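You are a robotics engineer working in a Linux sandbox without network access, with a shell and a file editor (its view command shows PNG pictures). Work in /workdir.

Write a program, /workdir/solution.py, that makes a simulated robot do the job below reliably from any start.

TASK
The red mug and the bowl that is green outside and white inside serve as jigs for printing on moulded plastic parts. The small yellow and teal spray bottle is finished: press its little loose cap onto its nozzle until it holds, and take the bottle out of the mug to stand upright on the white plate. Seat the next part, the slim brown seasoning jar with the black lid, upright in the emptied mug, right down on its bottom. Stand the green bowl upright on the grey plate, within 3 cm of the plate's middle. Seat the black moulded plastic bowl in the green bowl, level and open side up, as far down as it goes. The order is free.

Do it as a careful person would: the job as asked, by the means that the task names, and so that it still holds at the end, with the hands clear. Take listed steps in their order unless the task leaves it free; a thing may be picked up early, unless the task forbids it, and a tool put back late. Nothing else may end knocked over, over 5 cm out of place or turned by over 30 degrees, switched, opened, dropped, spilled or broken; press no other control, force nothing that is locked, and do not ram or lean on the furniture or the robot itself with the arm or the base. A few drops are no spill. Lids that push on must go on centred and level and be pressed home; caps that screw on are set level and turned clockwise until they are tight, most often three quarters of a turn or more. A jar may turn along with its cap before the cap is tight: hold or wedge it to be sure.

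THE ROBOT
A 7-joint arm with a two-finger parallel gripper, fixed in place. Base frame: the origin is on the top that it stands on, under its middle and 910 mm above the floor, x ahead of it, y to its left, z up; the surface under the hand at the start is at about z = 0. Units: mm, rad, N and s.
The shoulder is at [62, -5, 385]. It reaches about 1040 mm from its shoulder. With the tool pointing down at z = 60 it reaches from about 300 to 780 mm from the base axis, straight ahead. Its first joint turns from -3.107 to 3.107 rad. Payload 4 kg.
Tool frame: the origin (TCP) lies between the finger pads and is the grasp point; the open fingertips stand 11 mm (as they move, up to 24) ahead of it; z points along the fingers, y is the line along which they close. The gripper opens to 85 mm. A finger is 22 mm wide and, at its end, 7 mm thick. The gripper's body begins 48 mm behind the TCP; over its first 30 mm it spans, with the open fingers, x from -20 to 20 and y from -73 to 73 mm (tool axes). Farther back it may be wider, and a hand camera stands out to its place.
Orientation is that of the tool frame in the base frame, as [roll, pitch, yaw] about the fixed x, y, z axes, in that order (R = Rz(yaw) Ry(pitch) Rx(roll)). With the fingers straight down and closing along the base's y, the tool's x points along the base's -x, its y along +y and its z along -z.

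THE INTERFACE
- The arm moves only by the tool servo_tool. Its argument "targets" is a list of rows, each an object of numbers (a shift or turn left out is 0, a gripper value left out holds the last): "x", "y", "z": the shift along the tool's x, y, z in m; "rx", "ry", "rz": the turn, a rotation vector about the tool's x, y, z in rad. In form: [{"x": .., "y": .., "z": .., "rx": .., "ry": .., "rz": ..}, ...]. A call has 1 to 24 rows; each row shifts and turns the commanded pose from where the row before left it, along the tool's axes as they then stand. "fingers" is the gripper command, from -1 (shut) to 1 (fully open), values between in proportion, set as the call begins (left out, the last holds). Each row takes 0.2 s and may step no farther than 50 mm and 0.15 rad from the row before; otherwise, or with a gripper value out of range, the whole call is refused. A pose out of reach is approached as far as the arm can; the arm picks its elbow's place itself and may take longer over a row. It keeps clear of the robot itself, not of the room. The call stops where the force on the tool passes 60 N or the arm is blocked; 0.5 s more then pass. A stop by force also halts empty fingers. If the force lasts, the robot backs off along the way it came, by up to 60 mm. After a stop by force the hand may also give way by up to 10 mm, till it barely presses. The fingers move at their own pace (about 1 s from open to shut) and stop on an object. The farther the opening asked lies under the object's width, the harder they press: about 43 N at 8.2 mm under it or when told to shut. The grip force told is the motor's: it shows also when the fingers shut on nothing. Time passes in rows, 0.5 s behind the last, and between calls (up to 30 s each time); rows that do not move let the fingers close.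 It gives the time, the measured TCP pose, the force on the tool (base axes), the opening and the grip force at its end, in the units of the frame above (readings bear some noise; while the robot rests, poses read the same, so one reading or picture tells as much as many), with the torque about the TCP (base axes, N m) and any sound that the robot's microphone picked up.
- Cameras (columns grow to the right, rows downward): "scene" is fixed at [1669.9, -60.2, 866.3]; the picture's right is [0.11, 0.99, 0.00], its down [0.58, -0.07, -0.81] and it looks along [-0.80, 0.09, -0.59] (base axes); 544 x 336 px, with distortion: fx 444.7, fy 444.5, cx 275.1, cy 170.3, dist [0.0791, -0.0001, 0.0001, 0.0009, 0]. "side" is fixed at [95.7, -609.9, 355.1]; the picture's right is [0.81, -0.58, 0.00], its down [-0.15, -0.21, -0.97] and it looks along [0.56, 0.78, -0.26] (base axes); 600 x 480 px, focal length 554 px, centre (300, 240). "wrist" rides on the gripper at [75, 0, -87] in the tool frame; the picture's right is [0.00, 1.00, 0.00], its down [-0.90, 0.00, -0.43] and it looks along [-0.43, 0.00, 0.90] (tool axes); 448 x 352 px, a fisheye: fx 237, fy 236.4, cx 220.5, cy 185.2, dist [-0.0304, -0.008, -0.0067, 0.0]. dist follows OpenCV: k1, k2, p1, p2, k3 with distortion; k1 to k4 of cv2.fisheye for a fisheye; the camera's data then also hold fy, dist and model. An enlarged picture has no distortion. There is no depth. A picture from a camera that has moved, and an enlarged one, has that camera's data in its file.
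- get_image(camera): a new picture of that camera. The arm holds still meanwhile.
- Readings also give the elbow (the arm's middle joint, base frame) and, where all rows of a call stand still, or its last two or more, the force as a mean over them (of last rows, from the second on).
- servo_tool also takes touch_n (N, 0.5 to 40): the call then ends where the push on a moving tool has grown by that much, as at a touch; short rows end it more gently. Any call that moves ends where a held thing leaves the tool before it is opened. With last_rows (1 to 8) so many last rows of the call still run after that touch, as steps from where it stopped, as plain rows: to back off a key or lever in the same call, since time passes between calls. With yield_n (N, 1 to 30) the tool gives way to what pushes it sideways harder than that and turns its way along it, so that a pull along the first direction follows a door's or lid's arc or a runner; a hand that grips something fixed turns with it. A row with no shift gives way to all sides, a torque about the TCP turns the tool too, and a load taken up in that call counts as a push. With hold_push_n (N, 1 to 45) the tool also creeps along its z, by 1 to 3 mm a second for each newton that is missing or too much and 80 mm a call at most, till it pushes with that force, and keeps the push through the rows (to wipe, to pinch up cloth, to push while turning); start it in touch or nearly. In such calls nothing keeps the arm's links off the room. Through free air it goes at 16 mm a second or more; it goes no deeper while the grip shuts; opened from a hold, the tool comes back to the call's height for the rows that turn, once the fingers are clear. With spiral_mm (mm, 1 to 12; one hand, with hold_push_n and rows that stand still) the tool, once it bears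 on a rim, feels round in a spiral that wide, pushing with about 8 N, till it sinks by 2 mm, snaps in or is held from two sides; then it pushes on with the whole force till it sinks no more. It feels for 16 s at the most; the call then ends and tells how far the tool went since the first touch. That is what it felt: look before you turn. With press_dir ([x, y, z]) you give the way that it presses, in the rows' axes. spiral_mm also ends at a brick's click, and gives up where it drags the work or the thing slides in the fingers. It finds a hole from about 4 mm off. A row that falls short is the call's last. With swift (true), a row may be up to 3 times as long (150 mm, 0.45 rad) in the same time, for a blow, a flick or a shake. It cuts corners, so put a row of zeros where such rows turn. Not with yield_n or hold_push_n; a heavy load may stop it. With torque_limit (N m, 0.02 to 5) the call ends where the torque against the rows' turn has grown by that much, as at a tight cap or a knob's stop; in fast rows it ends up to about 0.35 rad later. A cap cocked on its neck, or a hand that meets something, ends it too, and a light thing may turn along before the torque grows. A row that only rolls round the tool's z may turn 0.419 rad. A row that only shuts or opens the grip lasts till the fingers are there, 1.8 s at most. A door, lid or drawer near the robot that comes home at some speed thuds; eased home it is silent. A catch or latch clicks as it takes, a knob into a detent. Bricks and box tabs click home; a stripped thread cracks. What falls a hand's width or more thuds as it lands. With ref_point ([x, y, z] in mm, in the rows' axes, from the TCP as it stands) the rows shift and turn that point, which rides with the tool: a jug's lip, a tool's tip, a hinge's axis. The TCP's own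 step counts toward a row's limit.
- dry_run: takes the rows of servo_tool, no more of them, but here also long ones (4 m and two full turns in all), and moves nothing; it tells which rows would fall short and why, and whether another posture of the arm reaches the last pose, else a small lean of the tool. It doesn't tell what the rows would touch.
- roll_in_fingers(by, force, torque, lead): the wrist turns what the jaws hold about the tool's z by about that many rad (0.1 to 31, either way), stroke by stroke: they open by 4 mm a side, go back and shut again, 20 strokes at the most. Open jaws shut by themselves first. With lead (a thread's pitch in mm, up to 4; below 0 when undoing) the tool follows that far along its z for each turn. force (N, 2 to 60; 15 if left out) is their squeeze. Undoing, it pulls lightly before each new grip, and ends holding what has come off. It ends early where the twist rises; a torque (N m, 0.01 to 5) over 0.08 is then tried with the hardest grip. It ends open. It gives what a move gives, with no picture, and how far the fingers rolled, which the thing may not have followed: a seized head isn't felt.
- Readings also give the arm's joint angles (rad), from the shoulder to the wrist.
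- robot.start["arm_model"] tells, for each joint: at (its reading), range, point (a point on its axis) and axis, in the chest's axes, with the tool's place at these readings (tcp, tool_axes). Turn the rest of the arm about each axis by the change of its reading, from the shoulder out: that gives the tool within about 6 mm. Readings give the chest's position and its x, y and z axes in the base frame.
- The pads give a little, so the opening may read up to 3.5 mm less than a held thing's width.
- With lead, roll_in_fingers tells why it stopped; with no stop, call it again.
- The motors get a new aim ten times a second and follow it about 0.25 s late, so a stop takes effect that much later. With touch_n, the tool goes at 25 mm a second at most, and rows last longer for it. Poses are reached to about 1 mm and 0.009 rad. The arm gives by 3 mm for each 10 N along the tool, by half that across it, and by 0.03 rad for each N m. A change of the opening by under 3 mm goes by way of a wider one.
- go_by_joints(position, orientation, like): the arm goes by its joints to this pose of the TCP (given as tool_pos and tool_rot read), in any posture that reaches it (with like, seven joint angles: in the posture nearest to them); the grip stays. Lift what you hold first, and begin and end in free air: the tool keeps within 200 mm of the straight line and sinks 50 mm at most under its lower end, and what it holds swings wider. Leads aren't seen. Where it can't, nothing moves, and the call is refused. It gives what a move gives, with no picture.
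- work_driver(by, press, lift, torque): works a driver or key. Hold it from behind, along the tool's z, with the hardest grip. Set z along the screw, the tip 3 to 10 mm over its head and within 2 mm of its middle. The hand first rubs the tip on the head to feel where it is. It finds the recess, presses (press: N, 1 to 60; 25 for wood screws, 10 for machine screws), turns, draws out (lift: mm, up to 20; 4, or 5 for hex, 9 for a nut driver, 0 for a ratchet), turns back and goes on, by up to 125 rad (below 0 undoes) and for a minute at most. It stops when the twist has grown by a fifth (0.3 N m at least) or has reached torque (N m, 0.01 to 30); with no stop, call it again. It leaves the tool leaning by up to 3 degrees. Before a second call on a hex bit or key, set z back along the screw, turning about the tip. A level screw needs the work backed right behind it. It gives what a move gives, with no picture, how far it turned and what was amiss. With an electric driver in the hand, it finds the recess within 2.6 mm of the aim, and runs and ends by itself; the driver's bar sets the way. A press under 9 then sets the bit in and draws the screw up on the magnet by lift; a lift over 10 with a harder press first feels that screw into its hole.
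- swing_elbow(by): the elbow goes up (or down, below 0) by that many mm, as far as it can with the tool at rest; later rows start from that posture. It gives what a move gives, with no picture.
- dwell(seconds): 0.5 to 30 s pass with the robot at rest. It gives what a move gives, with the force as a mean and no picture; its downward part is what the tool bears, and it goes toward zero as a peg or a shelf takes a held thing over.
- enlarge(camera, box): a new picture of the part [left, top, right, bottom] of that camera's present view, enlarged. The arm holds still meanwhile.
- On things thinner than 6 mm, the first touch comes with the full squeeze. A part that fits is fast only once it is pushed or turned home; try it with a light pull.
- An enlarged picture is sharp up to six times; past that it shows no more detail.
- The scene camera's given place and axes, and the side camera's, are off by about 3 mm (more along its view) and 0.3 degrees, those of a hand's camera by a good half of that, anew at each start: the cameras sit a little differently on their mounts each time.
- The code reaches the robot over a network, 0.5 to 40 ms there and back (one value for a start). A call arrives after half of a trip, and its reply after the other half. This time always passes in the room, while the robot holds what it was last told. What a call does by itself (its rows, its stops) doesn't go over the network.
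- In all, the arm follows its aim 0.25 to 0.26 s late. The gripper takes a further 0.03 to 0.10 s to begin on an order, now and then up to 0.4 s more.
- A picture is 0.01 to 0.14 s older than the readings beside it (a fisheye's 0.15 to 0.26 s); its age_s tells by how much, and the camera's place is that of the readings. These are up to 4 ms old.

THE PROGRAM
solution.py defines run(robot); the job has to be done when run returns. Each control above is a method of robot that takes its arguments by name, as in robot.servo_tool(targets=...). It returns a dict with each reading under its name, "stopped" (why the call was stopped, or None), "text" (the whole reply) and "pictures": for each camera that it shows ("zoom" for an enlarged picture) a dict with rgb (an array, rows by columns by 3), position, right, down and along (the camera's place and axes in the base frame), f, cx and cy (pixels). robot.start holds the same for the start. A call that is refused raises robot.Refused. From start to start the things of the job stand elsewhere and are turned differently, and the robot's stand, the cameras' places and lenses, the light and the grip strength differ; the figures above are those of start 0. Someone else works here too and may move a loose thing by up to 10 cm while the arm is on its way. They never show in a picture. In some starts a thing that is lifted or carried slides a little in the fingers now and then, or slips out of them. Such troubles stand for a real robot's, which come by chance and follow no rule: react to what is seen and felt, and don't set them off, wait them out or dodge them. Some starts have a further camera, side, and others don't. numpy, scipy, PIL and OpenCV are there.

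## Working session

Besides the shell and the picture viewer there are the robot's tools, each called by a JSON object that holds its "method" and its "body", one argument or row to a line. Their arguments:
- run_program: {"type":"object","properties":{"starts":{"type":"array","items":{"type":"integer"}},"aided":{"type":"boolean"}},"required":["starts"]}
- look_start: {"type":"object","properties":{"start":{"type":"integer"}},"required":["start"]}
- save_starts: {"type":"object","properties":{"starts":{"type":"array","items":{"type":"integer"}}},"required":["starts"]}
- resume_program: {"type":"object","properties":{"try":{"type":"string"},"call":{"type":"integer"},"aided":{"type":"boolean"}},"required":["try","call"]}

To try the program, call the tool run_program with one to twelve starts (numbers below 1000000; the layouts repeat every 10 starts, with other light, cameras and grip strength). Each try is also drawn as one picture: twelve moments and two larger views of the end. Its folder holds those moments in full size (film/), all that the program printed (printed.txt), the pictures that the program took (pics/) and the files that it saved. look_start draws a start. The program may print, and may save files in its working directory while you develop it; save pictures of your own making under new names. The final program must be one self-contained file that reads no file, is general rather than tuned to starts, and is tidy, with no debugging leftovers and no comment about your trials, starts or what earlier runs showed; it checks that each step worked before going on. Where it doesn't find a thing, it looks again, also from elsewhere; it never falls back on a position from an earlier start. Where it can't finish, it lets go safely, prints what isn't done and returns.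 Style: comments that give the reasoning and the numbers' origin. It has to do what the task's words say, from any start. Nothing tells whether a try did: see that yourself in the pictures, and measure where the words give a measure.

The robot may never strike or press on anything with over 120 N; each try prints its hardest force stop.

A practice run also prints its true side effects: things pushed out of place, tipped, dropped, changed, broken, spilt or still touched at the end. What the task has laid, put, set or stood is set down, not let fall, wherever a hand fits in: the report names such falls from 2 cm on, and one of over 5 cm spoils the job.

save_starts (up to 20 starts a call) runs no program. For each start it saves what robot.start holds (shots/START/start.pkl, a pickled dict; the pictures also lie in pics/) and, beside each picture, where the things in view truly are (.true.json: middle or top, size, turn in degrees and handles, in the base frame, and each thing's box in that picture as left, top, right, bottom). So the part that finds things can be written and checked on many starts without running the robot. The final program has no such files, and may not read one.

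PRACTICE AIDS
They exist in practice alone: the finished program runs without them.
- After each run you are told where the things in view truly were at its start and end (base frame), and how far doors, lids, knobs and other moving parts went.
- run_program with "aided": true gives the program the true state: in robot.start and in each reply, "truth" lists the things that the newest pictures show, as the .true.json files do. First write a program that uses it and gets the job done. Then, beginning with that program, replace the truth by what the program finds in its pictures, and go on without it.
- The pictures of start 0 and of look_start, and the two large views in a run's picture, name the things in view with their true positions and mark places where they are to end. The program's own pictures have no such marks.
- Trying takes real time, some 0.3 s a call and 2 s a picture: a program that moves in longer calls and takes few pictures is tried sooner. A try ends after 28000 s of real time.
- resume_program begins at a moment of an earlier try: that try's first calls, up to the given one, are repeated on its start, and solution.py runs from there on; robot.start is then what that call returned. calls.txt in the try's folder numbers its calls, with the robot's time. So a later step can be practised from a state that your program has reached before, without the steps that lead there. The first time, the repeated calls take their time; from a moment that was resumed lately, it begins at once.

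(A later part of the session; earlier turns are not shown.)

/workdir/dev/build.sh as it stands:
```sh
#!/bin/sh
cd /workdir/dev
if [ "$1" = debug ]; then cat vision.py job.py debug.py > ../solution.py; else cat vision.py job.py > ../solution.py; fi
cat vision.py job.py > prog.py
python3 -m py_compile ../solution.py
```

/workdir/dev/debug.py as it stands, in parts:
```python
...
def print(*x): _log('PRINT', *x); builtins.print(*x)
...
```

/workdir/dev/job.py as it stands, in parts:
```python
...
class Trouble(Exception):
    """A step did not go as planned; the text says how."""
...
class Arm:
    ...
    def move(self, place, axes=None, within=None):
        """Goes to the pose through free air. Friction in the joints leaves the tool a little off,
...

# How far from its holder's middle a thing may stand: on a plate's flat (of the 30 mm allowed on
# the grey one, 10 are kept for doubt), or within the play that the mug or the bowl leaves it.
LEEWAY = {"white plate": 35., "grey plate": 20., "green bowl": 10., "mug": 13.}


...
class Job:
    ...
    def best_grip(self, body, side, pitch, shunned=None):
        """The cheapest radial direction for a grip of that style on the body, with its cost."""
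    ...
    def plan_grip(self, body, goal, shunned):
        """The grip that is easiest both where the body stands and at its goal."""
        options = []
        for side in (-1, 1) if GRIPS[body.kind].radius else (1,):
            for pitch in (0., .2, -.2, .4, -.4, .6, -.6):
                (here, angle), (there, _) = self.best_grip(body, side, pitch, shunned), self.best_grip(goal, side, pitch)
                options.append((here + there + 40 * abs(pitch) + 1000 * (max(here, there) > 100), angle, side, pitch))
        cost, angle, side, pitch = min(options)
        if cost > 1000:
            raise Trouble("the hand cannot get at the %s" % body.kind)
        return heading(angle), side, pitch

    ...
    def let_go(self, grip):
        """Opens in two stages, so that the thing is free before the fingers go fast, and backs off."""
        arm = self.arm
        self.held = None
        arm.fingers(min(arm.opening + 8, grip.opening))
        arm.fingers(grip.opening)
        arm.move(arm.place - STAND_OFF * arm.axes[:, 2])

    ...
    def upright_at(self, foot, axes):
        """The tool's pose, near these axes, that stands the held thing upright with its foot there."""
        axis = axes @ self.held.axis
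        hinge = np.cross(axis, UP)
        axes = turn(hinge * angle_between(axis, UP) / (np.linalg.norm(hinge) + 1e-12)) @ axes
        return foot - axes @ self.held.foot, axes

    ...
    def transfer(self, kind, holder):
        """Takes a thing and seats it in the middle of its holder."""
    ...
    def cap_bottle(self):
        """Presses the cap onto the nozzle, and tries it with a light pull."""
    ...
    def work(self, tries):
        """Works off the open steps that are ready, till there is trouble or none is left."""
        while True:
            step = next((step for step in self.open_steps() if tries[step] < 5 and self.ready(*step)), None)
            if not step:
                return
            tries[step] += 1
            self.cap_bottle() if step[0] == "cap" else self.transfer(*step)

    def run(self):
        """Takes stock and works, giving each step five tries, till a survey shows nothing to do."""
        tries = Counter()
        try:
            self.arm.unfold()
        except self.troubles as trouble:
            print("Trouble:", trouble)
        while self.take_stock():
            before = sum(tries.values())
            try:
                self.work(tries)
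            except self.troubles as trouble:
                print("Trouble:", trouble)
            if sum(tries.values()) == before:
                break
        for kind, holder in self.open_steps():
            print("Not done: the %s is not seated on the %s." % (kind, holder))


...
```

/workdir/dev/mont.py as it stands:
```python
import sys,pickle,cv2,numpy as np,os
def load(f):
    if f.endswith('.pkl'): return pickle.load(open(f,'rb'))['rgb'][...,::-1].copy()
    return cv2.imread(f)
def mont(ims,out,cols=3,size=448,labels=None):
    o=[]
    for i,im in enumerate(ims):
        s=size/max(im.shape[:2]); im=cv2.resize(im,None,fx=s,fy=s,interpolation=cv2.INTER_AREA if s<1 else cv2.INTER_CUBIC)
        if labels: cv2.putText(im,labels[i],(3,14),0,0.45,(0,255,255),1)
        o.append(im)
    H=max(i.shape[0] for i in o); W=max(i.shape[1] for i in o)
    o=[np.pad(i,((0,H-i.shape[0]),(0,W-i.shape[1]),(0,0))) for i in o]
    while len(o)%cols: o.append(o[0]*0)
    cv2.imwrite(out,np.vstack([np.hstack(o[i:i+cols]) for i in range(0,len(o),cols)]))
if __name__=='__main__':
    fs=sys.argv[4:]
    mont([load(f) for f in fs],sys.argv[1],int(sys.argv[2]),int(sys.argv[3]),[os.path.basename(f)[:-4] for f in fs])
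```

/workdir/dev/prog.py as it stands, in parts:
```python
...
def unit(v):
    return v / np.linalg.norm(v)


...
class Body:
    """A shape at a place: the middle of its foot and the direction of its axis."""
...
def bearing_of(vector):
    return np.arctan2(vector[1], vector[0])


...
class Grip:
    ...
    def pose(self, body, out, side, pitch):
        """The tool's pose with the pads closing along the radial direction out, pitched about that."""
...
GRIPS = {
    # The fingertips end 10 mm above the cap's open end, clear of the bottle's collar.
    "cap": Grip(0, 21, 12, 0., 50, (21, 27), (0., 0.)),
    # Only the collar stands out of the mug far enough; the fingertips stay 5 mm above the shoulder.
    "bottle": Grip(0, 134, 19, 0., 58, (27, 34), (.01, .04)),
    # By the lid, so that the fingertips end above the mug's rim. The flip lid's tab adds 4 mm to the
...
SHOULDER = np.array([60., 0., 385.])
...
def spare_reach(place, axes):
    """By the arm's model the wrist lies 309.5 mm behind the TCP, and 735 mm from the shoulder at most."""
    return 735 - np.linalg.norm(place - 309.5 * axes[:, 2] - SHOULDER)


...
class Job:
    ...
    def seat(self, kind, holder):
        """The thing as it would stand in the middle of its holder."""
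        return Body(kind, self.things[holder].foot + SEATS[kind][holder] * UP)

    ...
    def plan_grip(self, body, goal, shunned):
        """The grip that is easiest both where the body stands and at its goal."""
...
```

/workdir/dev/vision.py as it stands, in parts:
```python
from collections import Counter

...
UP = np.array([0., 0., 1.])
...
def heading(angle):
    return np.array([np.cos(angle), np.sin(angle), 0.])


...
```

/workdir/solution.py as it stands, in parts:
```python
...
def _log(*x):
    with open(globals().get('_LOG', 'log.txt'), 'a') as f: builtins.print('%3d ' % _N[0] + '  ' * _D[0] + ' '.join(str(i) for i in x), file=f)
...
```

```bash
cd /workdir; cat dev/rec.py; for d in runs/013* runs/020*; do tac $d/log.txt | awk '/take_stock$/{exit} {print}' | grep "recognise\|search" | grep -v "green bowl" | sed 's/  */ /g' | awk -v d=$d '{print d, $0}' | grep -v "sc 0.[789]\|sc 1" | cut -c1-170; done
```

```text
from prog import *
import pickle,glob,os,sys
from mont import mont
np.set_printoptions(precision=1,suppress=True,linewidth=200)
TN={'cap':'lid','bottle':'throat spray bottle','capped bottle':'throat spray bottle','jar':'seasoning jar','mug':'mug','green bowl':'cereal bowl','black bowl':'black plastic bowl','white plate':'small serving plate','grey plate':'side plate'}
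class Rec:
    def __init__(s,d):
        s.d=d if '/' in d else glob.glob('/workdir/runs/*'+d)[-1]; s.r=pickle.load(open(s.d+'/rec.pkl','rb'))
    def hand(s,n):
        while 'tool_pos' not in s.r[n][2]: n-=1
        r=s.r[n][2]; return np.array(r['tool_pos']),Rotation.from_euler('xyz',r['tool_rot']).as_matrix(),r['gripper_width']
    def pic(s,n):
        (c,p),=s.r[n][2]['pictures'].items(); p=dict(p); p['rgb']=cv2.imread(sorted(f for f in glob.glob(s.d+'/pics/*.png') if '/000_' not in f)[s.pics().index(n)])[...,::-1].copy(); return p
    def view(s,n):
        return View(s.pic(n),s.hand(n),s.view(n-1) if s.r[n][0]=='enlarge' else None)
    def pics(s): return [n for n,r in enumerate(s.r) if r[0] in('get_image','enlarge')]
    def truth(s,n):
        T={}
        for r in s.r[:n+1]:
            t=r[2].get('truth') or []
            for x in (t.get('things',t) if isinstance(t,dict) else t):
                if not(x['name']=='lid' and x['centre'][1]>480): T[x['name']]=x
        return T
    def true(s,n,k):
        t=s.truth(n)[TN[k]]; c=np.array(t['centre'],float)-UP*t['size'][2]/2
        if k=='mug': c-=18.5*heading(np.radians(t['yaw']))
        b=Body(k,c); b.ttilt=t['tilt']; return b
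def draw(v,bodies,others=(),s=2,gamma=.7,crop=True):
    im=cv2.resize((255*(v.camera['rgb'][...,::-1]/255)**gamma).astype(np.uint8),None,fx=s,fy=s,interpolation=cv2.INTER_CUBIC); P=[]
    for b,c in zip(bodies,[(255,0,255),(0,255,0),(0,128,255),(255,128,0)]*3):
        for p in visible_outline(v,b,[o for o in others if o.kind!=b.kind])[1]:
            cv2.circle(im,tuple(np.round(((p+.5)*s-.5)*8).astype(int)),10,c,-1,cv2.LINE_AA,3); P.append(p*s)
    if crop and P:
        x0,y0=np.maximum(np.min(P,0).astype(int)-50,0); x1,y1=np.max(P,0).astype(int)+50; im=im[y0:y1,x0:x1]
    return im
runs/013_start70 201 recognise 'jar' -> <jar [680.4 -68.5 7. ] tilt 0.0 sc 0.57 ERR [0.4 0.5 0. ] ttilt 0>
runs/013_start70 201 search 'jar' array([680.4, -68.5, 7. ]) np.float64(125.0) -> <jar [680.4 -68.5 7. ] tilt 0.0 sc 0.57 ERR [0.4 0.5 0. ] ttilt 0>
runs/013_start70 201 search 'capped bottle' np.float64(460.0) -> None
runs/013_start70 201 recognise 'capped bottle' -> None
runs/013_start70 201 search 'capped bottle' array([461.4, -72.8, 6. ]) np.float64(125.0) -> None
runs/013_start71 199 recognise 'jar' -> <jar [680.5 -21. 7. ] tilt 0.0 sc 0.43 ERR [-0.5 1. 0. ] ttilt 0>
runs/013_start71 199 search 'jar' array([680.5, -21. , 7. ]) np.float64(125.0) -> <jar [681.4 -8.3 0. ] tilt 0.0 sc 0.51 ERR [ 0.4 13.7 -7. ] ttilt 0>
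runs/013_start72 182 recognise 'jar' -> <jar [736.7 -15.2 7. ] tilt 0.0 sc 0.55 ERR [0.7 0.8 0. ] ttilt 0>
runs/013_start72 182 search 'jar' array([736.6, -15.2, 7. ]) np.float64(125.0) -> <jar [736.7 -15.2 7. ] tilt 0.0 sc 0.55 ERR [0.7 0.8 0. ] ttilt 0>
runs/013_start72 182 recognise 'capped bottle' -> <capped bottle [336. -16.9 6. ] tilt 0.0 sc 0.69 ERR [-0. 1.1 0. ] ttilt 0>
runs/013_start72 182 search 'capped bottle' array([336. , -16.9, 6. ]) np.float64(125.0) -> <capped bottle [336. -16.9 6. ] tilt 0.0 sc 0.69 ERR [0. 1.1 0. ] ttilt 0>
runs/013_start73 200 recognise 'jar' -> <jar [683.1 -71.2 7. ] tilt 0.0 sc 0.57 ERR [2.1 0.8 0. ] ttilt 0>
runs/013_start73 200 search 'jar' array([683.1, -71.2, 7. ]) np.float64(125.0) -> <jar [683.1 -71.2 7. ] tilt 0.0 sc 0.57 ERR [2.1 0.8 0. ] ttilt 0>
runs/013_start74 265 recognise 'jar' -> <jar [630.8 -21.6 7. ] tilt 0.0 sc 0.53 ERR [-1.2 0.4 0. ] ttilt 0>
runs/013_start74 265 search 'jar' array([630.8, -21.6, 7. ]) np.float64(125.0) -> <jar [630.8 -21.6 7. ] tilt 0.0 sc 0.53 ERR [-1.2 0.4 0. ] ttilt 0>
runs/013_start75 249 recognise 'jar' -> <jar [685. -19.8 7. ] tilt 0.0 sc 0.49 ERR [ 1. -0.8 0. ] ttilt 0>
runs/013_start75 249 search 'jar' array([685. , -19.8, 7. ]) np.float64(125.0) -> <jar [683.5 -8.5 7. ] tilt 0.0 sc 0.50 ERR [-0.5 10.5 0. ] ttilt 0>
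runs/013_start76 187 recognise 'jar' -> <jar [730.2 -21. 7. ] tilt 0.0 sc 0.54 ERR [ 1.2 -0. 0. ] ttilt 0>
runs/013_start76 187 search 'jar' array([730.2, -21. , 7. ]) np.float64(125.0) -> <jar [730.2 -21. 7. ] tilt 0.0 sc 0.54 ERR [ 1.2 -0. 0. ] ttilt 0>
runs/013_start77 206 recognise 'jar' -> <jar [673.6 -9.3 0. ] tilt 0.0 sc 0.53 ERR [-5.4 10.7 -7. ] ttilt 0>
runs/013_start77 206 search 'jar' array([676.9, -19.5, 7. ]) np.float64(125.0) -> <jar [673.6 -9.3 0. ] tilt 0.0 sc 0.53 ERR [-5.4 10.7 -7. ] ttilt 0>
runs/013_start77 206 recognise 'capped bottle' -> <capped bottle [439.9 39.5 6. ] tilt 0.0 sc 0.68 ERR [-2.1 1.5 0. ] ttilt 0>
runs/013_start77 206 search 'capped bottle' array([439.9, 39.5, 6. ]) np.float64(125.0) -> <capped bottle [440. 39.5 6. ] tilt 0.0 sc 0.68 ERR [-2. 1.5 0. ] ttilt 0>
runs/013_start78 185 recognise 'jar' -> <jar [681.3 -19.3 7. ] tilt 0.0 sc 0.43 ERR [0.3 0.7 0. ] ttilt 0>
runs/013_start78 185 search 'jar' array([681.3, -19.3, 7. ]) np.float64(125.0) -> <jar [668.7 -9.8 7. ] tilt 0.0 sc 0.48 ERR [-12.3 10.2 0. ] ttilt 0>
runs/013_start79 185 recognise 'jar' -> <jar [735.9 -16.8 7. ] tilt 0.0 sc 0.59 ERR [1.9 0.2 0. ] ttilt 0>
runs/013_start79 185 search 'jar' array([735.9, -16.8, 7. ]) np.float64(125.0) -> <jar [735.9 -16.8 7. ] tilt 0.0 sc 0.59 ERR [1.9 0.2 0. ] ttilt 0>
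runs/013_start82 191 recognise 'jar' -> <jar [731.1 -19.9 7. ] tilt 0.0 sc 0.54 ERR [-0.9 1.1 0. ] ttilt 0>
runs/013_start82 191 search 'jar' array([731.1, -19.9, 7. ]) np.float64(125.0) -> <jar [731.1 -19.9 7. ] tilt 0.0 sc 0.54 ERR [-0.9 1.1 0. ] ttilt 0>
runs/013_start84 207 recognise 'jar' -> <jar [631.6 -22.1 7. ] tilt 0.0 sc 0.43 ERR [1.6 0.9 0. ] ttilt 0>
runs/013_start84 207 search 'jar' array([631.5, -22.1, 7. ]) np.float64(125.0) -> <jar [631.6 -22.1 7. ] tilt 0.0 sc 0.43 ERR [1.6 0.9 0. ] ttilt 0>
runs/020_start90 197 recognise 'jar' -> <jar [682.6 -71.5 7. ] tilt 0.0 sc 0.52 ERR [0.6 0.5 0. ] ttilt 0>
runs/020_start90 197 search 'jar' array([682.6, -71.5, 7. ]) np.float64(125.0) -> <jar [682.6 -71.5 7. ] tilt 0.0 sc 0.52 ERR [0.6 0.5 0. ] ttilt 0>
runs/020_start91 219 recognise 'jar' -> <jar [678.4 -20.9 7. ] tilt 0.0 sc 0.46 ERR [-1.6 0.1 0. ] ttilt 0>
runs/020_start91 219 search 'jar' array([678.4, -20.9, 7. ]) np.float64(125.0) -> <jar [665.1 -10.8 7. ] tilt 0.0 sc 0.51 ERR [-14.9 10.2 0. ] ttilt 0>
runs/020_start92 194 recognise 'jar' -> <jar [731.1 -22. 7. ] tilt 0.0 sc 0.56 ERR [ 1.1 -0. 0. ] ttilt 0>
runs/020_start92 194 search 'jar' array([731.1, -22. , 7. ]) np.float64(125.0) -> <jar [731.1 -22. 7. ] tilt 0.0 sc 0.56 ERR [ 1.1 -0. 0. ] ttilt 0>
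runs/020_start92 194 search 'capped bottle' np.float64(460.0) -> None
runs/020_start92 194 recognise 'capped bottle' -> None
runs/020_start92 194 search 'capped bottle' array([335.6, -16.5, 6. ]) np.float64(125.0) -> None
runs/020_start93 222 recognise 'jar' -> <jar [682.4 -72.7 7. ] tilt 0.0 sc 0.56 ERR [ 2.4 -0.7 0. ] ttilt 0>
runs/020_start93 222 search 'jar' array([682.4, -72.7, 7. ]) np.float64(125.0) -> <jar [682.4 -72.7 7. ] tilt 0.0 sc 0.56 ERR [ 2.4 -0.7 0. ] ttilt 0>
runs/020_start94 206 recognise 'jar' -> <jar [632.3 -19.9 7. ] tilt 0.0 sc 0.54 ERR [2.3 1.1 0. ] ttilt 0>
runs/020_start94 206 search 'jar' array([632.3, -19.9, 7. ]) np.float64(125.0) -> <jar [632.3 -20. 7. ] tilt 0.0 sc 0.54 ERR [2.3 1. 0. ] ttilt 0>
runs/020_start94 206 recognise 'capped bottle' -> <capped bottle [453.5 -18.3 6. ] tilt 0.0 sc 0.49 ERR [1.5 0.7 0. ] ttilt 0>
runs/020_start94 206 search 'capped bottle' array([453.5, -18.3, 6. ]) np.float64(125.0) -> <capped bottle [453.5 -18.3 6. ] tilt 0.0 sc 0.49 ERR [1.5 0.7 0. ] ttilt 0>
runs/020_start95 222 recognise 'capped bottle' -> <capped bottle [412.3 10.6 6. ] tilt 0.0 sc 0.59 ERR [2.3 1.6 0. ] ttilt 0>
runs/020_start95 222 search 'capped bottle' array([412.3, 10.6, 6. ]) np.float64(125.0) -> <capped bottle [412.3 10.6 6. ] tilt 0.0 sc 0.58 ERR [2.3 1.6 0. ] ttilt 0>
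runs/020_start95 213 recognise 'jar' -> <jar [686. -16.5 7. ] tilt 0.0 sc 0.52 ERR [1. 1.5 0. ] ttilt 0>
runs/020_start95 213 search 'jar' array([686. , -16.5, 7. ]) np.float64(125.0) -> <jar [686. -16.5 7. ] tilt 0.0 sc 0.52 ERR [1. 1.5 0. ] ttilt 0>
runs/020_start95 213 search 'capped bottle' np.float64(460.0) -> None
runs/020_start95 213 recognise 'capped bottle' -> None
runs/020_start95 213 search 'capped bottle' array([411.4, 10.9, 6. ]) np.float64(125.0) -> None
runs/020_start96 190 recognise 'jar' -> <jar [734.4 -20.6 7. ] tilt 0.0 sc 0.56 ERR [1.4 0.4 0. ] ttilt 0>
runs/020_start96 190 search 'jar' array([734.4, -20.6, 7. ]) np.float64(125.0) -> <jar [734.4 -20.6 7. ] tilt 0.0 sc 0.56 ERR [1.4 0.4 0. ] ttilt 0>
runs/020_start96 190 recognise 'capped bottle' -> <capped bottle [362. 8.4 6. ] tilt 0.0 sc 0.63 ERR [2. 0.4 0. ] ttilt 0>
runs/020_start96 190 search 'capped bottle' array([362. , 8.3, 6. ]) np.float64(125.0) -> <capped bottle [362. 8.4 6. ] tilt 0.0 sc 0.63 ERR [2. 0.4 0. ] ttilt 0>
runs/020_start97 207 recognise 'jar' -> <jar [686.6 -19. 7. ] tilt 0.0 sc 0.48 ERR [ 2.6 -0. 0. ] ttilt 0>
runs/020_start97 207 search 'jar' array([686.6, -19. , 7. ]) np.float64(125.0) -> <jar [686.6 -19. 7. ] tilt 0.0 sc 0.48 ERR [ 2.6 -0. 0. ] ttilt 0>
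runs/020_start98 195 recognise 'jar' -> <jar [677.5 -20.2 7. ] tilt 0.0 sc 0.50 ERR [-2.5 0.8 0. ] ttilt 0>
runs/020_start98 195 search 'jar' array([677.5, -20.2, 7. ]) np.float64(125.0) -> <jar [666.2 -7.4 7. ] tilt 0.0 sc 0.51 ERR [-13.8 13.6 0. ] ttilt 0>
runs/020_start99 214 recognise 'jar' -> <jar [732.4 -19. 7. ] tilt 0.0 sc 0.51 ERR [2.4 2. 0. ] ttilt 0>
runs/020_start99 214 search 'jar' array([732.4, -19.1, 7. ]) np.float64(125.0) -> <jar [732.4 -19. 7. ] tilt 0.0 sc 0.51 ERR [2.4 2. 0. ] ttilt 0>
```

```bash
cd /workdir/dev; cat > r1.py <<'E'
from prog import *
class J(Job):
    def __init__(s): s.things={}; s.held=None
j=J()
for k,h,c,hp in (('green bowl','grey plate',(900,200),(890,10)),('black bowl','green bowl',(762,307),(890,10))):
    j.things={'grey plate':Body('grey plate',(*hp,0))}
    if h=='green bowl': j.things[h]=Body(h,(*hp,6))
    for d in (0,20,40,60,70,80,90,100):
        u=unit(np.array(c)-SHOULDER[:2]); p=np.array(c)+d*u
        b=Body(k,(*p,0)); j.things[k]=b
        try: o,s,pi=j.plan_grip(b,j.seat(k,h),None); r=(round(np.degrees(bearing_of(o))),s,pi, round(spare_reach(*GRIPS[k].pose(b,o,s,pi))))
        except Trouble as t: r=t
        print(k,d,r)
E
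python3 r1.py
```

```text
green bowl 0 (-170, -1, 0.0, 27)
green bowl 20 (-150, 1, 0.4, 25)
green bowl 40 (160, -1, 0.4, 23)
green bowl 60 (160, -1, 0.6, 22)
green bowl 70 (150, -1, 0.6, 24)
green bowl 80 (140, -1, 0.6, 18)
green bowl 90 (140, -1, 0.6, 8)
green bowl 100 the hand cannot get at the green bowl
black bowl 0 (-160, -1, 0.0, 142)
black bowl 20 (-160, -1, 0.0, 122)
black bowl 40 (-160, -1, 0.0, 102)
black bowl 60 (-160, -1, 0.0, 82)
black bowl 70 (-160, -1, 0.0, 72)
black bowl 80 (-160, -1, 0.0, 62)
black bowl 90 (-160, -1, 0.0, 52)
black bowl 100 (-160, -1, 0.0, 42)
```

```bash
cd /workdir/dev; cat mk9.sh; head -c 1500 e9.py; ls ../runs/020_start90; head -5 ../runs/020_start90/calls.txt
```

```text
#!/bin/sh
cd /workdir; (cat dev/vision.py dev/job.py dev/debug.py dev/e9.py; echo "$1") > solution.py; python3 -m py_compile solution.py


def run(robot):
    _T.clear(); _REC.clear(); _N[0] = 0; _D[0] = 0
    job = _J[0] = Job(_Robot(robot)); arm = job.arm
    arm.unfold(); job.take_stock()
    home = {k: b.foot for k, b in job.things.items()}
    def inhand(kind):
        t = _T[_TN[kind]]; return (np.array(t['centre']) - arm.place) @ arm.axes, t['tilt']
    for i in range(NCYC):
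        kind, holder = KINDS[i % len(KINDS)]
        pace = PACES[(i // len(KINDS) + FLIP(robot)) % len(PACES)]
        try:
            if kind not in job.things or holder not in job.things: _log('PRINT missing', kind, _T[_TN[kind]]); continue
            job.pick(kind, holder); arm.look(); a = inhand(kind)[0]; w = arm.opening; g = arm.reply['grasp_force']
            try:
                arm.stroke(arm.place + 130 * UP, arm.axes, pace)
                arm.look(); b, tilt = inhand(kind)
                _log('RES', kind, 'pace', pace, 'w', w, arm.opening, 'g', g, 'slide', b - a, 'tilt', tilt)
            except Trouble as e:
                _log('RES', kind, 'pace', pace, 'w', w, 'g', g, 'OUT at z', arm.place[2], _T[_TN[kind]]['centre'], 'tilt', _T[_TN[kind]]['tilt'], 'from', job.origin[0]); raise
            job.measure_held(arm.look(job.carried())); b = Body(kind, home[kind]); en = 100. if 'bottle' in kind else 30.
            job.travel(*job.upright_at(b.foot + en * UP, arm.axes)); job.set_down(b.foot, en); job.inspect(kind)
        except job.troubles as e:
            _log('PRINT', e); job.take_stock()
    pickle.dump(_REC, opecalls.txt
film
film.png
log.txt
pics
printed.txt
rec.pkl
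solution.py
1 7.8 s go_by_joints
2 9.6 s servo_tool
3 10.6 s dwell
4 10.7 s get_image
5 12.8 s servo_tool
```

```bash
cd /workdir/dev; cp job.py job_v3.py; python3 - <<'E'
s=open('job.py').read()
def rep(a,b):
    global s
    assert s.count(a)==1,a
    s=s.replace(a,b)
rep('''# How far from its holder's middle a thing may stand: on a plate's flat (of the 30 mm allowed on
# the grey one, 10 are kept for doubt), or within the play that the mug or the bowl leaves it.
LEEWAY = {"white plate": 35., "grey plate": 20., "green bowl": 10., "mug": 13.}
''','''# How far from its holder's middle a thing may seem to stand. The plates have flat middles (of the
# 30 mm allowed on the grey one, 10 are kept for doubt); the green bowl centres what lies level in
# it; and a jar that is nearer to the mug's middle than its rim is can only be inside.
LEEWAY = {"white plate": 35., "grey plate": 20., "green bowl": 10., "mug": 30.}
''')
rep('''            for pitch in (0., .2, -.2, .4, -.4, .6, -.6):
                (here, angle), (there, _) = self.best_grip(body, side, pitch, shunned), self.best_grip(goal, side, pitch)
''','''            # Pitching the hand about the pads gains reach, up to 220 mm at the wrist.
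            for pitch in np.linspace(-.8, .8, 9):
                here, angle = self.best_grip(body, side, pitch, shunned)
                there = self.best_grip(goal, side, pitch)[0]
''')
rep('''            self.cap_bottle() if step[0] == "cap" else self.transfer(*step)
''','''            if step[0] == "cap":
                self.cap_bottle()
            else:
                self.transfer(*step)
''')
rep('''print("Not done: the %s is not seated on the %s." % (kind, holder))''','''print("Not done: seating the %s in or on the %s." % (kind, holder))''')
open('job.py','w').write(s)
v=open('vision.py').read()
assert v.startswith('from collections')
v='''"""Caps the spray bottle, stands it on the white plate, and sets up the two printing jigs.

All things of the job are bodies of revolution. They are found and measured by laying their
outlines onto the edges in the hand camera's pictures: from high up at first, from close by before
each grip, and in the fingers before each setting down, because a thing may have been moved or may
have slid. Heights are felt, not assumed. After any trouble, and at the end, the hand is emptied,
the whole table is looked over again, and whatever is not in its place is done anew.

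Lengths are in mm, angles in rad and forces in N, in the base frame unless a comment says otherwise.
"""

'''+v
open('vision.py','w').write(v)
E
cat > e10.py <<'E'


_run0 = run
def run(robot):
    var = int(robot.start['pictures']['wrist']['rgb'].sum()) % 2
    _log('PRINT variant', var); done = set()
    def once(k):
        if k in done: return False
        done.add(k); _log('PRINT FAULT', k); return True
    feel, over, down, best, stock = Job.feel_onto_nozzle, Job.bring_over, Job.set_down, Job.best_grip, Job.open_steps
    def f(s, spread):
        r = feel(s, spread)
        if r and var == 0 and once('loose cap'): raise Trouble('x')
        return r
    def o(s, holder, gap):
        over(s, holder, gap); k = s.held.kind
        if (k == 'cap' and var == 1 or k == 'capped bottle' or k == 'jar' and var == 0) and once('back ' + k): raise Trouble('x')
    def d(s, foot, entry):
        k = s.held.kind; a = s.arm
        if k == 'jar' and var == 1 and once('drop jar'):
            a.move(*s.upright_at(foot + 60 * UP, a.axes)); s.let_go(GRIPS[k]); raise Trouble('x')
        if k == 'black bowl' and once('askew'):
            a.move(*s.upright_at(foot + 42 * UP + 22 * heading(1 + 3 * var), a.axes)); s.let_go(GRIPS[k]); raise Trouble('x')
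        r = down(s, foot, entry)
        if k == 'capped bottle' and once('again bottle'): s.seated.discard(k)
        return r
    def b(s, body, side, pitch, shunned=None):
        c, a = best(s, body, side, pitch, shunned)
        return c + (80 if body.kind == 'green bowl' and abs(abs(pitch) - (.6, .8)[var]) > .01 else 0) * (c < 20) * .9, a
    Job.feel_onto_nozzle, Job.bring_over, Job.set_down, Job.best_grip = f, o, d, b
    try: _run0(robot)
    finally: Job.feel_onto_nozzle, Job.bring_over, Job.set_down, Job.best_grip = feel, over, down, best
E
./build.sh debug; cat e10.py >> ../solution.py; python3 -m py_compile ../solution.py; python3 r1.py | head -8
```

```text
green bowl 0 (-170, -1, np.float64(0.0), 27)
green bowl 20 (-150, 1, np.float64(0.40000000000000013), 25)
green bowl 40 (160, -1, np.float64(0.40000000000000013), 23)
green bowl 60 (160, -1, np.float64(0.6000000000000001), 22)
green bowl 70 (150, -1, np.float64(0.6000000000000001), 24)
green bowl 80 (140, -1, np.float64(0.6000000000000001), 18)
green bowl 90 (150, -1, np.float64(0.8), 21)
green bowl 100 (140, -1, np.float64(0.8), 25)
```

{"method": "run_program", "body": {
  "starts": [100,101,102,103,104,105,106,107],
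  "aided": true
}}

```text
start 100: the program ran to its end; ended at 559 s after 438 calls; force stops 0; side effects: none; picture: runs/021_start100/film.png
truly, at the start (base frame, mm): throat spray bottle middle [680.0, -70.0, 83.0], turned 0.0 degrees; small serving plate middle [464.0, -74.0, 13.0], turned 4.0 degrees; seasoning jar middle [582.0, 88.0, 63.0], turned 87.0 degrees; mug middle [680.0, -88.0, 48.0], turned -90.0 degrees; cereal bowl middle [850.0, 150.0, 34.0], turned 0.0 degrees; side plate middle [840.0, -40.0, 10.0], turned 0.0 degrees; black plastic bowl middle [712.0, 257.0, 30.0], turned 0.0 degrees; seasoning jar flip lid middle [582.0, 88.0, 130.0], turned to -0.0 degrees (shut 0.0, open 150.0); bag of shredded cheese middle [494.0, 388.0, 54.0]; lid middle [670.0, 50.0, 16.0], turned 0.0 degrees; crumpled clear bag middle [628.0, 387.0, 41.0]; spinach leaf middle [340.0, 263.0, 8.0], turned 90.0 degrees; clear salad tub middle [310.0, 267.0, 43.0], turned 95.0 degrees; spinach leaf middle [278.0, 196.0, 9.0], turned 21.0 degrees; salt canister spout middle [880.0, 279.0, 137.0], turned to -0.0 degrees (shut 0.0, open 60.0); spinach leaf middle [288.0, 348.0, 9.0], turned 160.0 degrees
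truly, at the end (base frame, mm): throat spray bottle middle [463.0, -74.0, 82.0], turned -1.0 degrees; small serving plate middle [464.0, -74.0, 13.0], turned 4.0 degrees; seasoning jar middle [683.0, -72.0, 70.0], turned 68.0 degrees; mug middle [680.0, -88.0, 48.0], turned -90.0 degrees; cereal bowl middle [846.0, -38.0, 40.0], turned -65.0 degrees; side plate middle [840.0, -40.0, 10.0], turned 0.0 degrees; black plastic bowl middle [846.0, -38.0, 64.0], turned -80.0 degrees; lid middle [463.0, -74.0, 166.0], turned -121.0 degrees; seasoning jar flip lid middle [683.0, -72.0, 137.0], turned to 0.0 degrees (shut 0.0, open 150.0); spinach leaf middle [340.0, 263.0, 8.0], turned 90.0 degrees; clear salad tub middle [310.0, 267.0, 43.0], turned 95.0 degrees; bag of shredded cheese middle [494.0, 388.0, 54.0]; spinach leaf middle [278.0, 196.0, 9.0], turned 21.0 degrees; crumpled clear bag middle [628.0, 387.0, 41.0]
truly, parts that move: seasoning jar flip lid turns from 0 (shut) to 150 (open) degrees: -0 at the start, -0 to 0.1 on the way, 0 at the end; salt canister spout turns from 0 (shut) to 60 (open) degrees: -0 at the start, -0 to -0 on the way, -0 at the end; egg carton lid turns from 0 (shut) to 165 (open) degrees: 6.9 at the start, 6.9 to 6.9 on the way, 6.9 at the end
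Trouble: x
Trouble: x
Trouble: the thing left the fingers
Trouble: the capped bottle has slipped too far in the fingers
Trouble: x
Trouble: x

start 101: the program ran to its end; ended at 1221 s after 916 calls; force stops 0; side effects: egg bowl was dropped, not set down; picture: runs/021_start101/film.png
truly, at the start (base frame, mm): throat spray bottle middle [680.0, -20.0, 83.0], turned 0.0 degrees; small serving plate middle [499.0, -11.0, 13.0], turned -99.0 degrees; seasoning jar middle [528.0, 200.0, 63.0], turned -132.0 degrees; mug middle [680.0, -38.0, 48.0], turned -90.0 degrees; cereal bowl middle [850.0, 200.0, 34.0], turned 0.0 degrees; side plate middle [840.0, 10.0, 10.0], turned 0.0 degrees; black plastic bowl middle [712.0, 307.0, 30.0], turned 0.0 degrees; seasoning jar flip lid middle [528.0, 200.0, 130.0], turned to -0.0 degrees (shut 0.0, open 150.0); bag of shredded cheese middle [494.0, 438.0, 54.0]; clear salad tub middle [310.0, 317.0, 43.0], turned 95.0 degrees; spinach leaf middle [340.0, 313.0, 8.0], turned 90.0 degrees; crumpled clear bag middle [628.0, 437.0, 41.0]; spinach leaf middle [278.0, 246.0, 9.0], turned 21.0 degrees; spinach leaf middle [288.0, 398.0, 9.0], turned 160.0 degrees; short pepper oil bottle middle [319.0, 606.0, 126.0], turned 50.0 degrees; wide herb oil bottle middle [439.0, 659.0, 129.0], turned 50.0 degrees
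truly, at the end (base frame, mm): throat spray bottle middle [499.0, -12.0, 82.0], turned 0.0 degrees; small serving plate middle [499.0, -11.0, 13.0], turned -99.0 degrees; seasoning jar middle [681.0, -22.0, 70.0], turned 107.0 degrees; mug middle [680.0, -38.0, 48.0], turned -90.0 degrees; cereal bowl middle [843.0, 136.0, 45.0], turned 32.0 degrees; side plate middle [839.0, 10.0, 10.0], turned -1.0 degrees; black plastic bowl middle [809.0, 266.0, 52.0], turned -18.0 degrees; lid middle [499.0, -12.0, 166.0], turned -79.0 degrees; seasoning jar flip lid middle [682.0, -22.0, 137.0], turned to 0.0 degrees (shut 0.0, open 150.0); spinach leaf middle [278.0, 246.0, 9.0], turned 21.0 degrees
truly, parts that move: seasoning jar flip lid turns from 0 (shut) to 150 (open) degrees: -0 at the start, -0 to 0.1 on the way, 0 at the end; salt canister spout turns from 0 (shut) to 60 (open) degrees: -0 at the start, -0 to -0 on the way, -0 at the end; egg carton lid turns from 0 (shut) to 165 (open) degrees: 6.9 at the start, 6.9 to 6.9 on the way, 6.9 at the end
Trouble: x
Trouble: x
Trouble: x
Trouble: the green bowl has slipped too far in the fingers
Trouble: the green bowl has slipped too far in the fingers
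Trouble: the grey plate does not stay in one place
On the way back: the arm fell short
Trouble: the green bowl has slipped too far in the fingers
Trouble: no sound grip on the green bowl
Trouble: the green bowl does not stay in one place
Trouble: the green bowl does not stay in one place
Trouble: the green bowl does not stay in one place
On the way back: the thing left the fingers
Trouble: the green bowl does not stay in one place
Trouble: the black bowl has slipped too far in the fingers
On the way back: the thing left the fingers
Not done: seating the green bowl in or on the grey plate.
Not done: seating the black bowl in or on the green bowl.

start 102: the program ran to its end; ended at 393 s after 275 calls; force stops 0; side effects: none; picture: runs/021_start102/film.png
truly, at the start (base frame, mm): throat spray bottle middle [730.0, -20.0, 83.0], turned 0.0 degrees; small serving plate middle [335.0, -17.0, 13.0], turned -172.0 degrees; seasoning jar middle [604.0, 231.0, 63.0], turned -104.0 degrees; mug middle [730.0, -38.0, 48.0], turned -90.0 degrees; cereal bowl middle [900.0, 200.0, 34.0], turned 0.0 degrees; side plate middle [890.0, 10.0, 10.0], turned 0.0 degrees; black plastic bowl middle [762.0, 307.0, 30.0], turned 0.0 degrees
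truly, at the end (base frame, mm): throat spray bottle middle [335.0, -17.0, 82.0], turned 0.0 degrees; small serving plate middle [335.0, -17.0, 13.0], turned -171.0 degrees; seasoning jar middle [733.0, -23.0, 70.0], turned -124.0 degrees; mug middle [730.0, -38.0, 48.0], turned -90.0 degrees; cereal bowl middle [891.0, 8.0, 40.0], turned 63.0 degrees; side plate middle [890.0, 10.0, 10.0], turned 0.0 degrees; black plastic bowl middle [894.0, 19.0, 79.0], turned -68.0 degrees; lid middle [334.0, -16.0, 167.0], turned -79.0 degrees; seasoning jar flip lid middle [732.0, -22.0, 137.0], turned to 0.0 degrees (shut 0.0, open 150.0); spinach leaf middle [328.0, 246.0, 9.0], turned 21.0 degrees
truly, parts that move: seasoning jar flip lid turns from 0 (shut) to 150 (open) degrees: -0 at the start, -0 to -0 on the way, 0 at the end; salt canister spout turns from 0 (shut) to 60 (open) degrees: -0 at the start, -0 to -0 on the way, -0 at the end; egg carton lid turns from 0 (shut) to 165 (open) degrees: 6.9 at the start, 6.9 to 6.9 on the way, 6.9 at the end
Trouble: x
Trouble: the arm stopped: stopped in row 12: the arm was blocked (hand on something outside); the commanded pose is now the measured one
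Trouble: the arm stopped: stopped in row 12: the arm was blocked; the commanded pose is now the measured one
Trouble: the arm stopped: stopped in row 12: the arm was blocked (hand on something outside); the commanded pose is now the measured one
Trouble: the arm stopped: stopped in row 12: the arm was blocked; the commanded pose is now the measured one
Trouble: x
Trouble: x
Not done: seating the cap in or on the bottle.
Not done: seating the green bowl in or on the grey plate.
Not done: seating the black bowl in or on the green bowl.

start 103: the program ran to its end; ended at 452 s after 357 calls; force stops 0; side effects: none; picture: runs/021_start103/film.png
truly, at the start (base frame, mm): throat spray bottle middle [680.0, -70.0, 83.0], turned 0.0 degrees; small serving plate middle [475.0, -20.0, 13.0], turned -91.0 degrees; seasoning jar middle [542.0, 189.0, 63.0], turned -143.0 degrees; mug middle [680.0, -88.0, 48.0], turned -90.0 degrees; cereal bowl middle [850.0, 150.0, 34.0], turned 0.0 degrees; side plate middle [849.0, -79.0, 10.0], turned 90.0 degrees; black plastic bowl middle [712.0, 257.0, 30.0], turned 0.0 degrees; seasoning jar flip lid middle [542.0, 189.0, 130.0], turned to -0.0 degrees (shut 0.0, open 150.0); lid middle [670.0, 50.0, 16.0], turned 0.0 degrees
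truly, at the end (base frame, mm): throat spray bottle middle [476.0, -19.0, 82.0], turned 10.0 degrees; small serving plate middle [475.0, -20.0, 13.0], turned -91.0 degrees; seasoning jar middle [682.0, -71.0, 70.0], turned 91.0 degrees; mug middle [680.0, -88.0, 48.0], turned -90.0 degrees; cereal bowl middle [825.0, 38.0, 47.0], turned -4.0 degrees; side plate middle [850.0, -79.0, 10.0], turned 92.0 degrees; black plastic bowl middle [712.0, 257.0, 30.0], turned 0.0 degrees; lid middle [476.0, -19.0, 166.0], turned -80.0 degrees; seasoning jar flip lid middle [683.0, -71.0, 137.0], turned to 0.0 degrees (shut 0.0, open 150.0); spinach leaf middle [278.0, 196.0, 9.0], turned 21.0 degrees; clear salad tub middle [310.0, 267.0, 43.0], turned 95.0 degrees; spinach leaf middle [340.0, 263.0, 8.0], turned 90.0 degrees
truly, parts that move: seasoning jar flip lid turns from 0 (shut) to 150 (open) degrees: -0 at the start, -0 to 0.1 on the way, 0 at the end; salt canister spout turns from 0 (shut) to 60 (open) degrees: -0 at the start, -0 to -0 on the way, -0 at the end; egg carton lid turns from 0 (shut) to 165 (open) degrees: 6.9 at the start, 6.9 to 6.9 on the way, 6.9 at the end
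Trouble: x
Trouble: x
Trouble: x
Trouble: the green bowl has slipped too far in the fingers
On the way back: the arm fell short
Not done: seating the green bowl in or on the grey plate.
Not done: seating the black bowl in or on the green bowl.

start 104: the program ran to its end; ended at 648 s after 456 calls; force stops 0; side effects: none; picture: runs/021_start104/film.png
truly, at the start (base frame, mm): throat spray bottle middle [630.0, -20.0, 83.0], turned 0.0 degrees; small serving plate middle [452.0, -18.0, 13.0], turned -180.0 degrees; seasoning jar middle [500.0, 175.0, 63.0], turned -167.0 degrees; mug middle [630.0, -38.0, 48.0], turned -90.0 degrees; cereal bowl middle [800.0, 200.0, 34.0], turned 0.0 degrees; side plate middle [790.0, 10.0, 10.0], turned 0.0 degrees; black plastic bowl middle [662.0, 307.0, 30.0], turned 0.0 degrees; seasoning jar flip lid middle [500.0, 175.0, 130.0], turned to -0.0 degrees (shut 0.0, open 150.0); bag of shredded cheese middle [444.0, 438.0, 54.0]; crumpled clear bag middle [578.0, 437.0, 41.0]; spinach leaf middle [290.0, 313.0, 8.0], turned 90.0 degrees; lid middle [620.0, 100.0, 16.0], turned 0.0 degrees; clear salad tub middle [260.0, 317.0, 43.0], turned 95.0 degrees; salt canister spout middle [830.0, 329.0, 137.0], turned to -0.0 degrees (shut 0.0, open 60.0); spinach leaf middle [228.0, 246.0, 9.0], turned 21.0 degrees; spinach leaf middle [238.0, 398.0, 9.0], turned 160.0 degrees
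truly, at the end (base frame, mm): throat spray bottle middle [451.0, -20.0, 82.0], turned 0.0 degrees; small serving plate middle [452.0, -18.0, 13.0], turned -180.0 degrees; seasoning jar middle [631.0, -20.0, 70.0], turned 84.0 degrees; mug middle [630.0, -38.0, 48.0], turned -90.0 degrees; cereal bowl middle [790.0, 14.0, 40.0], turned -80.0 degrees; side plate middle [790.0, 10.0, 10.0], turned 0.0 degrees; black plastic bowl middle [797.0, 23.0, 80.0], turned -55.0 degrees; lid middle [451.0, -20.0, 166.0], turned -78.0 degrees; seasoning jar flip lid middle [631.0, -20.0, 137.0], turned to 0.0 degrees (shut 0.0, open 150.0)
truly, parts that move: seasoning jar flip lid turns from 0 (shut) to 150 (open) degrees: -0 at the start, -0 to -0 on the way, 0 at the end; salt canister spout turns from 0 (shut) to 60 (open) degrees: -0 at the start, -0 to -0 on the way, -0 at the end; egg carton lid turns from 0 (shut) to 165 (open) degrees: 6.9 at the start, 6.9 to 6.9 on the way, 6.9 at the end
Trouble: x
Trouble: x
Trouble: x
Trouble: x
Not done: seating the green bowl in or on the grey plate.
Not done: seating the black bowl in or on the green bowl.

start 105: the program ran to its end; ended at 529 s after 409 calls; force stops 0; side effects: none; picture: runs/021_start105/film.png
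truly, at the start (base frame, mm): throat spray bottle middle [680.0, -20.0, 83.0], turned 0.0 degrees; small serving plate middle [409.0, 10.0, 13.0], turned 73.0 degrees; seasoning jar middle [503.0, 263.0, 63.0], turned -59.0 degrees; mug middle [680.0, -38.0, 48.0], turned -90.0 degrees; cereal bowl middle [850.0, 200.0, 34.0], turned 0.0 degrees; side plate middle [840.0, 10.0, 10.0], turned 0.0 degrees; black plastic bowl middle [712.0, 307.0, 30.0], turned 0.0 degrees; lid middle [670.0, 100.0, 16.0], turned 0.0 degrees; seasoning jar flip lid middle [503.0, 263.0, 130.0], turned to -0.0 degrees (shut 0.0, open 150.0)
truly, at the end (base frame, mm): throat spray bottle middle [410.0, 10.0, 82.0], turned 3.0 degrees; small serving plate middle [409.0, 10.0, 13.0], turned 73.0 degrees; seasoning jar middle [680.0, -15.0, 70.0], turned -79.0 degrees; mug middle [681.0, -37.0, 48.0], turned -91.0 degrees; cereal bowl middle [838.0, 14.0, 40.0], turned -82.0 degrees; side plate middle [840.0, 10.0, 10.0], turned 0.0 degrees; black plastic bowl middle [837.0, 14.0, 64.0], turned -79.0 degrees; lid middle [410.0, 10.0, 166.0], turned -76.0 degrees; seasoning jar flip lid middle [680.0, -15.0, 137.0], turned to -0.0 degrees (shut 0.0, open 150.0); spinach leaf middle [278.0, 246.0, 9.0], turned 21.0 degrees
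truly, parts that move: seasoning jar flip lid turns from 0 (shut) to 150 (open) degrees: -0 at the start, -0 to -0 on the way, -0 at the end; salt canister spout turns from 0 (shut) to 60 (open) degrees: -0 at the start, -0 to -0 on the way, -0 at the end; egg carton lid turns from 0 (shut) to 165 (open) degrees: 6.9 at the start, 6.9 to 6.9 on the way, 6.9 at the end
Trouble: x
Trouble: x
Trouble: x
Trouble: the thing left the fingers
Trouble: x

start 106: the program ran to its end; ended at 622 s after 462 calls; force stops 0; side effects: none; picture: runs/021_start106/film.png
truly, at the start (base frame, mm): throat spray bottle middle [730.0, -20.0, 83.0], turned 0.0 degrees; small serving plate middle [361.0, 8.0, 13.0], turned -170.0 degrees; seasoning jar middle [542.0, 266.0, 63.0], turned -110.0 degrees; mug middle [730.0, -38.0, 48.0], turned -90.0 degrees; cereal bowl middle [900.0, 200.0, 34.0], turned 0.0 degrees; side plate middle [890.0, 10.0, 10.0], turned 0.0 degrees; black plastic bowl middle [716.0, 263.0, 30.0], turned 89.0 degrees; seasoning jar flip lid middle [542.0, 266.0, 130.0], turned to -0.0 degrees (shut 0.0, open 150.0); clear salad tub middle [360.0, 317.0, 43.0], turned 95.0 degrees; bag of shredded cheese middle [544.0, 438.0, 54.0]; spinach leaf middle [390.0, 313.0, 8.0], turned 90.0 degrees; spinach leaf middle [338.0, 398.0, 9.0], turned 160.0 degrees; spinach leaf middle [328.0, 246.0, 9.0], turned 21.0 degrees; short pepper oil bottle middle [369.0, 606.0, 126.0], turned 50.0 degrees; crumpled clear bag middle [678.0, 437.0, 41.0]; wide herb oil bottle middle [489.0, 659.0, 129.0], turned 50.0 degrees
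truly, at the end (base frame, mm): throat spray bottle middle [361.0, 8.0, 82.0], turned 0.0 degrees; small serving plate middle [361.0, 8.0, 13.0], turned -170.0 degrees; seasoning jar middle [734.0, -17.0, 70.0], turned -137.0 degrees; mug middle [730.0, -38.0, 48.0], turned -90.0 degrees; cereal bowl middle [890.0, 159.0, 34.0], turned 42.0 degrees; side plate middle [892.0, 9.0, 10.0], turned 2.0 degrees; black plastic bowl middle [883.0, 154.0, 72.0], turned 86.0 degrees; lid middle [361.0, 8.0, 166.0], turned -79.0 degrees; seasoning jar flip lid middle [734.0, -17.0, 137.0], turned to -0.0 degrees (shut 0.0, open 150.0); spinach leaf middle [328.0, 246.0, 9.0], turned 21.0 degrees
truly, parts that move: seasoning jar flip lid turns from 0 (shut) to 150 (open) degrees: -0 at the start, -0 to 0.1 on the way, -0 at the end; salt canister spout turns from 0 (shut) to 60 (open) degrees: -0 at the start, -0 to -0 on the way, -0 at the end
Trouble: x
Trouble: x
Trouble: x
Trouble: the grey plate does not stay in one place
Trouble: the grey plate does not stay in one place
On the way back: the arm fell short
Trouble: the arm fell short
Trouble: the arm fell short
Trouble: the arm fell short
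Trouble: x
Not done: seating the green bowl in or on the grey plate.
Not done: seating the black bowl in or on the green bowl.

start 107: the program ran to its end; ended at 532 s after 391 calls; force stops 0; side effects: none; picture: runs/021_start107/film.png
truly, at the start (base frame, mm): throat spray bottle middle [680.0, -20.0, 83.0], turned 0.0 degrees; small serving plate middle [442.0, 39.0, 13.0], turned 92.0 degrees; seasoning jar middle [536.0, 235.0, 63.0], turned -150.0 degrees; mug middle [680.0, -38.0, 48.0], turned -90.0 degrees; cereal bowl middle [850.0, 200.0, 34.0], turned 0.0 degrees; side plate middle [840.0, 10.0, 10.0], turned 0.0 degrees; black plastic bowl middle [712.0, 307.0, 30.0], turned 0.0 degrees; seasoning jar flip lid middle [536.0, 235.0, 130.0], turned to -0.0 degrees (shut 0.0, open 150.0); lid middle [670.0, 100.0, 16.0], turned 0.0 degrees
truly, at the end (base frame, mm): throat spray bottle middle [441.0, 37.0, 82.0], turned 10.0 degrees; small serving plate middle [442.0, 39.0, 13.0], turned 92.0 degrees; seasoning jar middle [684.0, -19.0, 70.0], turned -90.0 degrees; mug middle [680.0, -38.0, 48.0], turned -90.0 degrees; cereal bowl middle [838.0, 11.0, 40.0], turned -69.0 degrees; side plate middle [840.0, 10.0, 10.0], turned 0.0 degrees; black plastic bowl middle [838.0, 10.0, 64.0], turned -85.0 degrees; lid middle [442.0, 37.0, 167.0], turned -68.0 degrees; seasoning jar flip lid middle [684.0, -19.0, 137.0], turned to -0.0 degrees (shut 0.0, open 150.0); spinach leaf middle [278.0, 246.0, 9.0], turned 21.0 degrees
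truly, parts that move: seasoning jar flip lid turns from 0 (shut) to 150 (open) degrees: -0 at the start, -0 to -0 on the way, -0 at the end; salt canister spout turns from 0 (shut) to 60 (open) degrees: -0 at the start, -0 to -0 on the way, -0 at the end; egg carton lid turns from 0 (shut) to 165 (open) degrees: 6.9 at the start, 6.9 to 6.9 on the way, 6.9 at the end
Trouble: x
Trouble: x
Trouble: x
Not done: seating the cap in or on the bottle.
```

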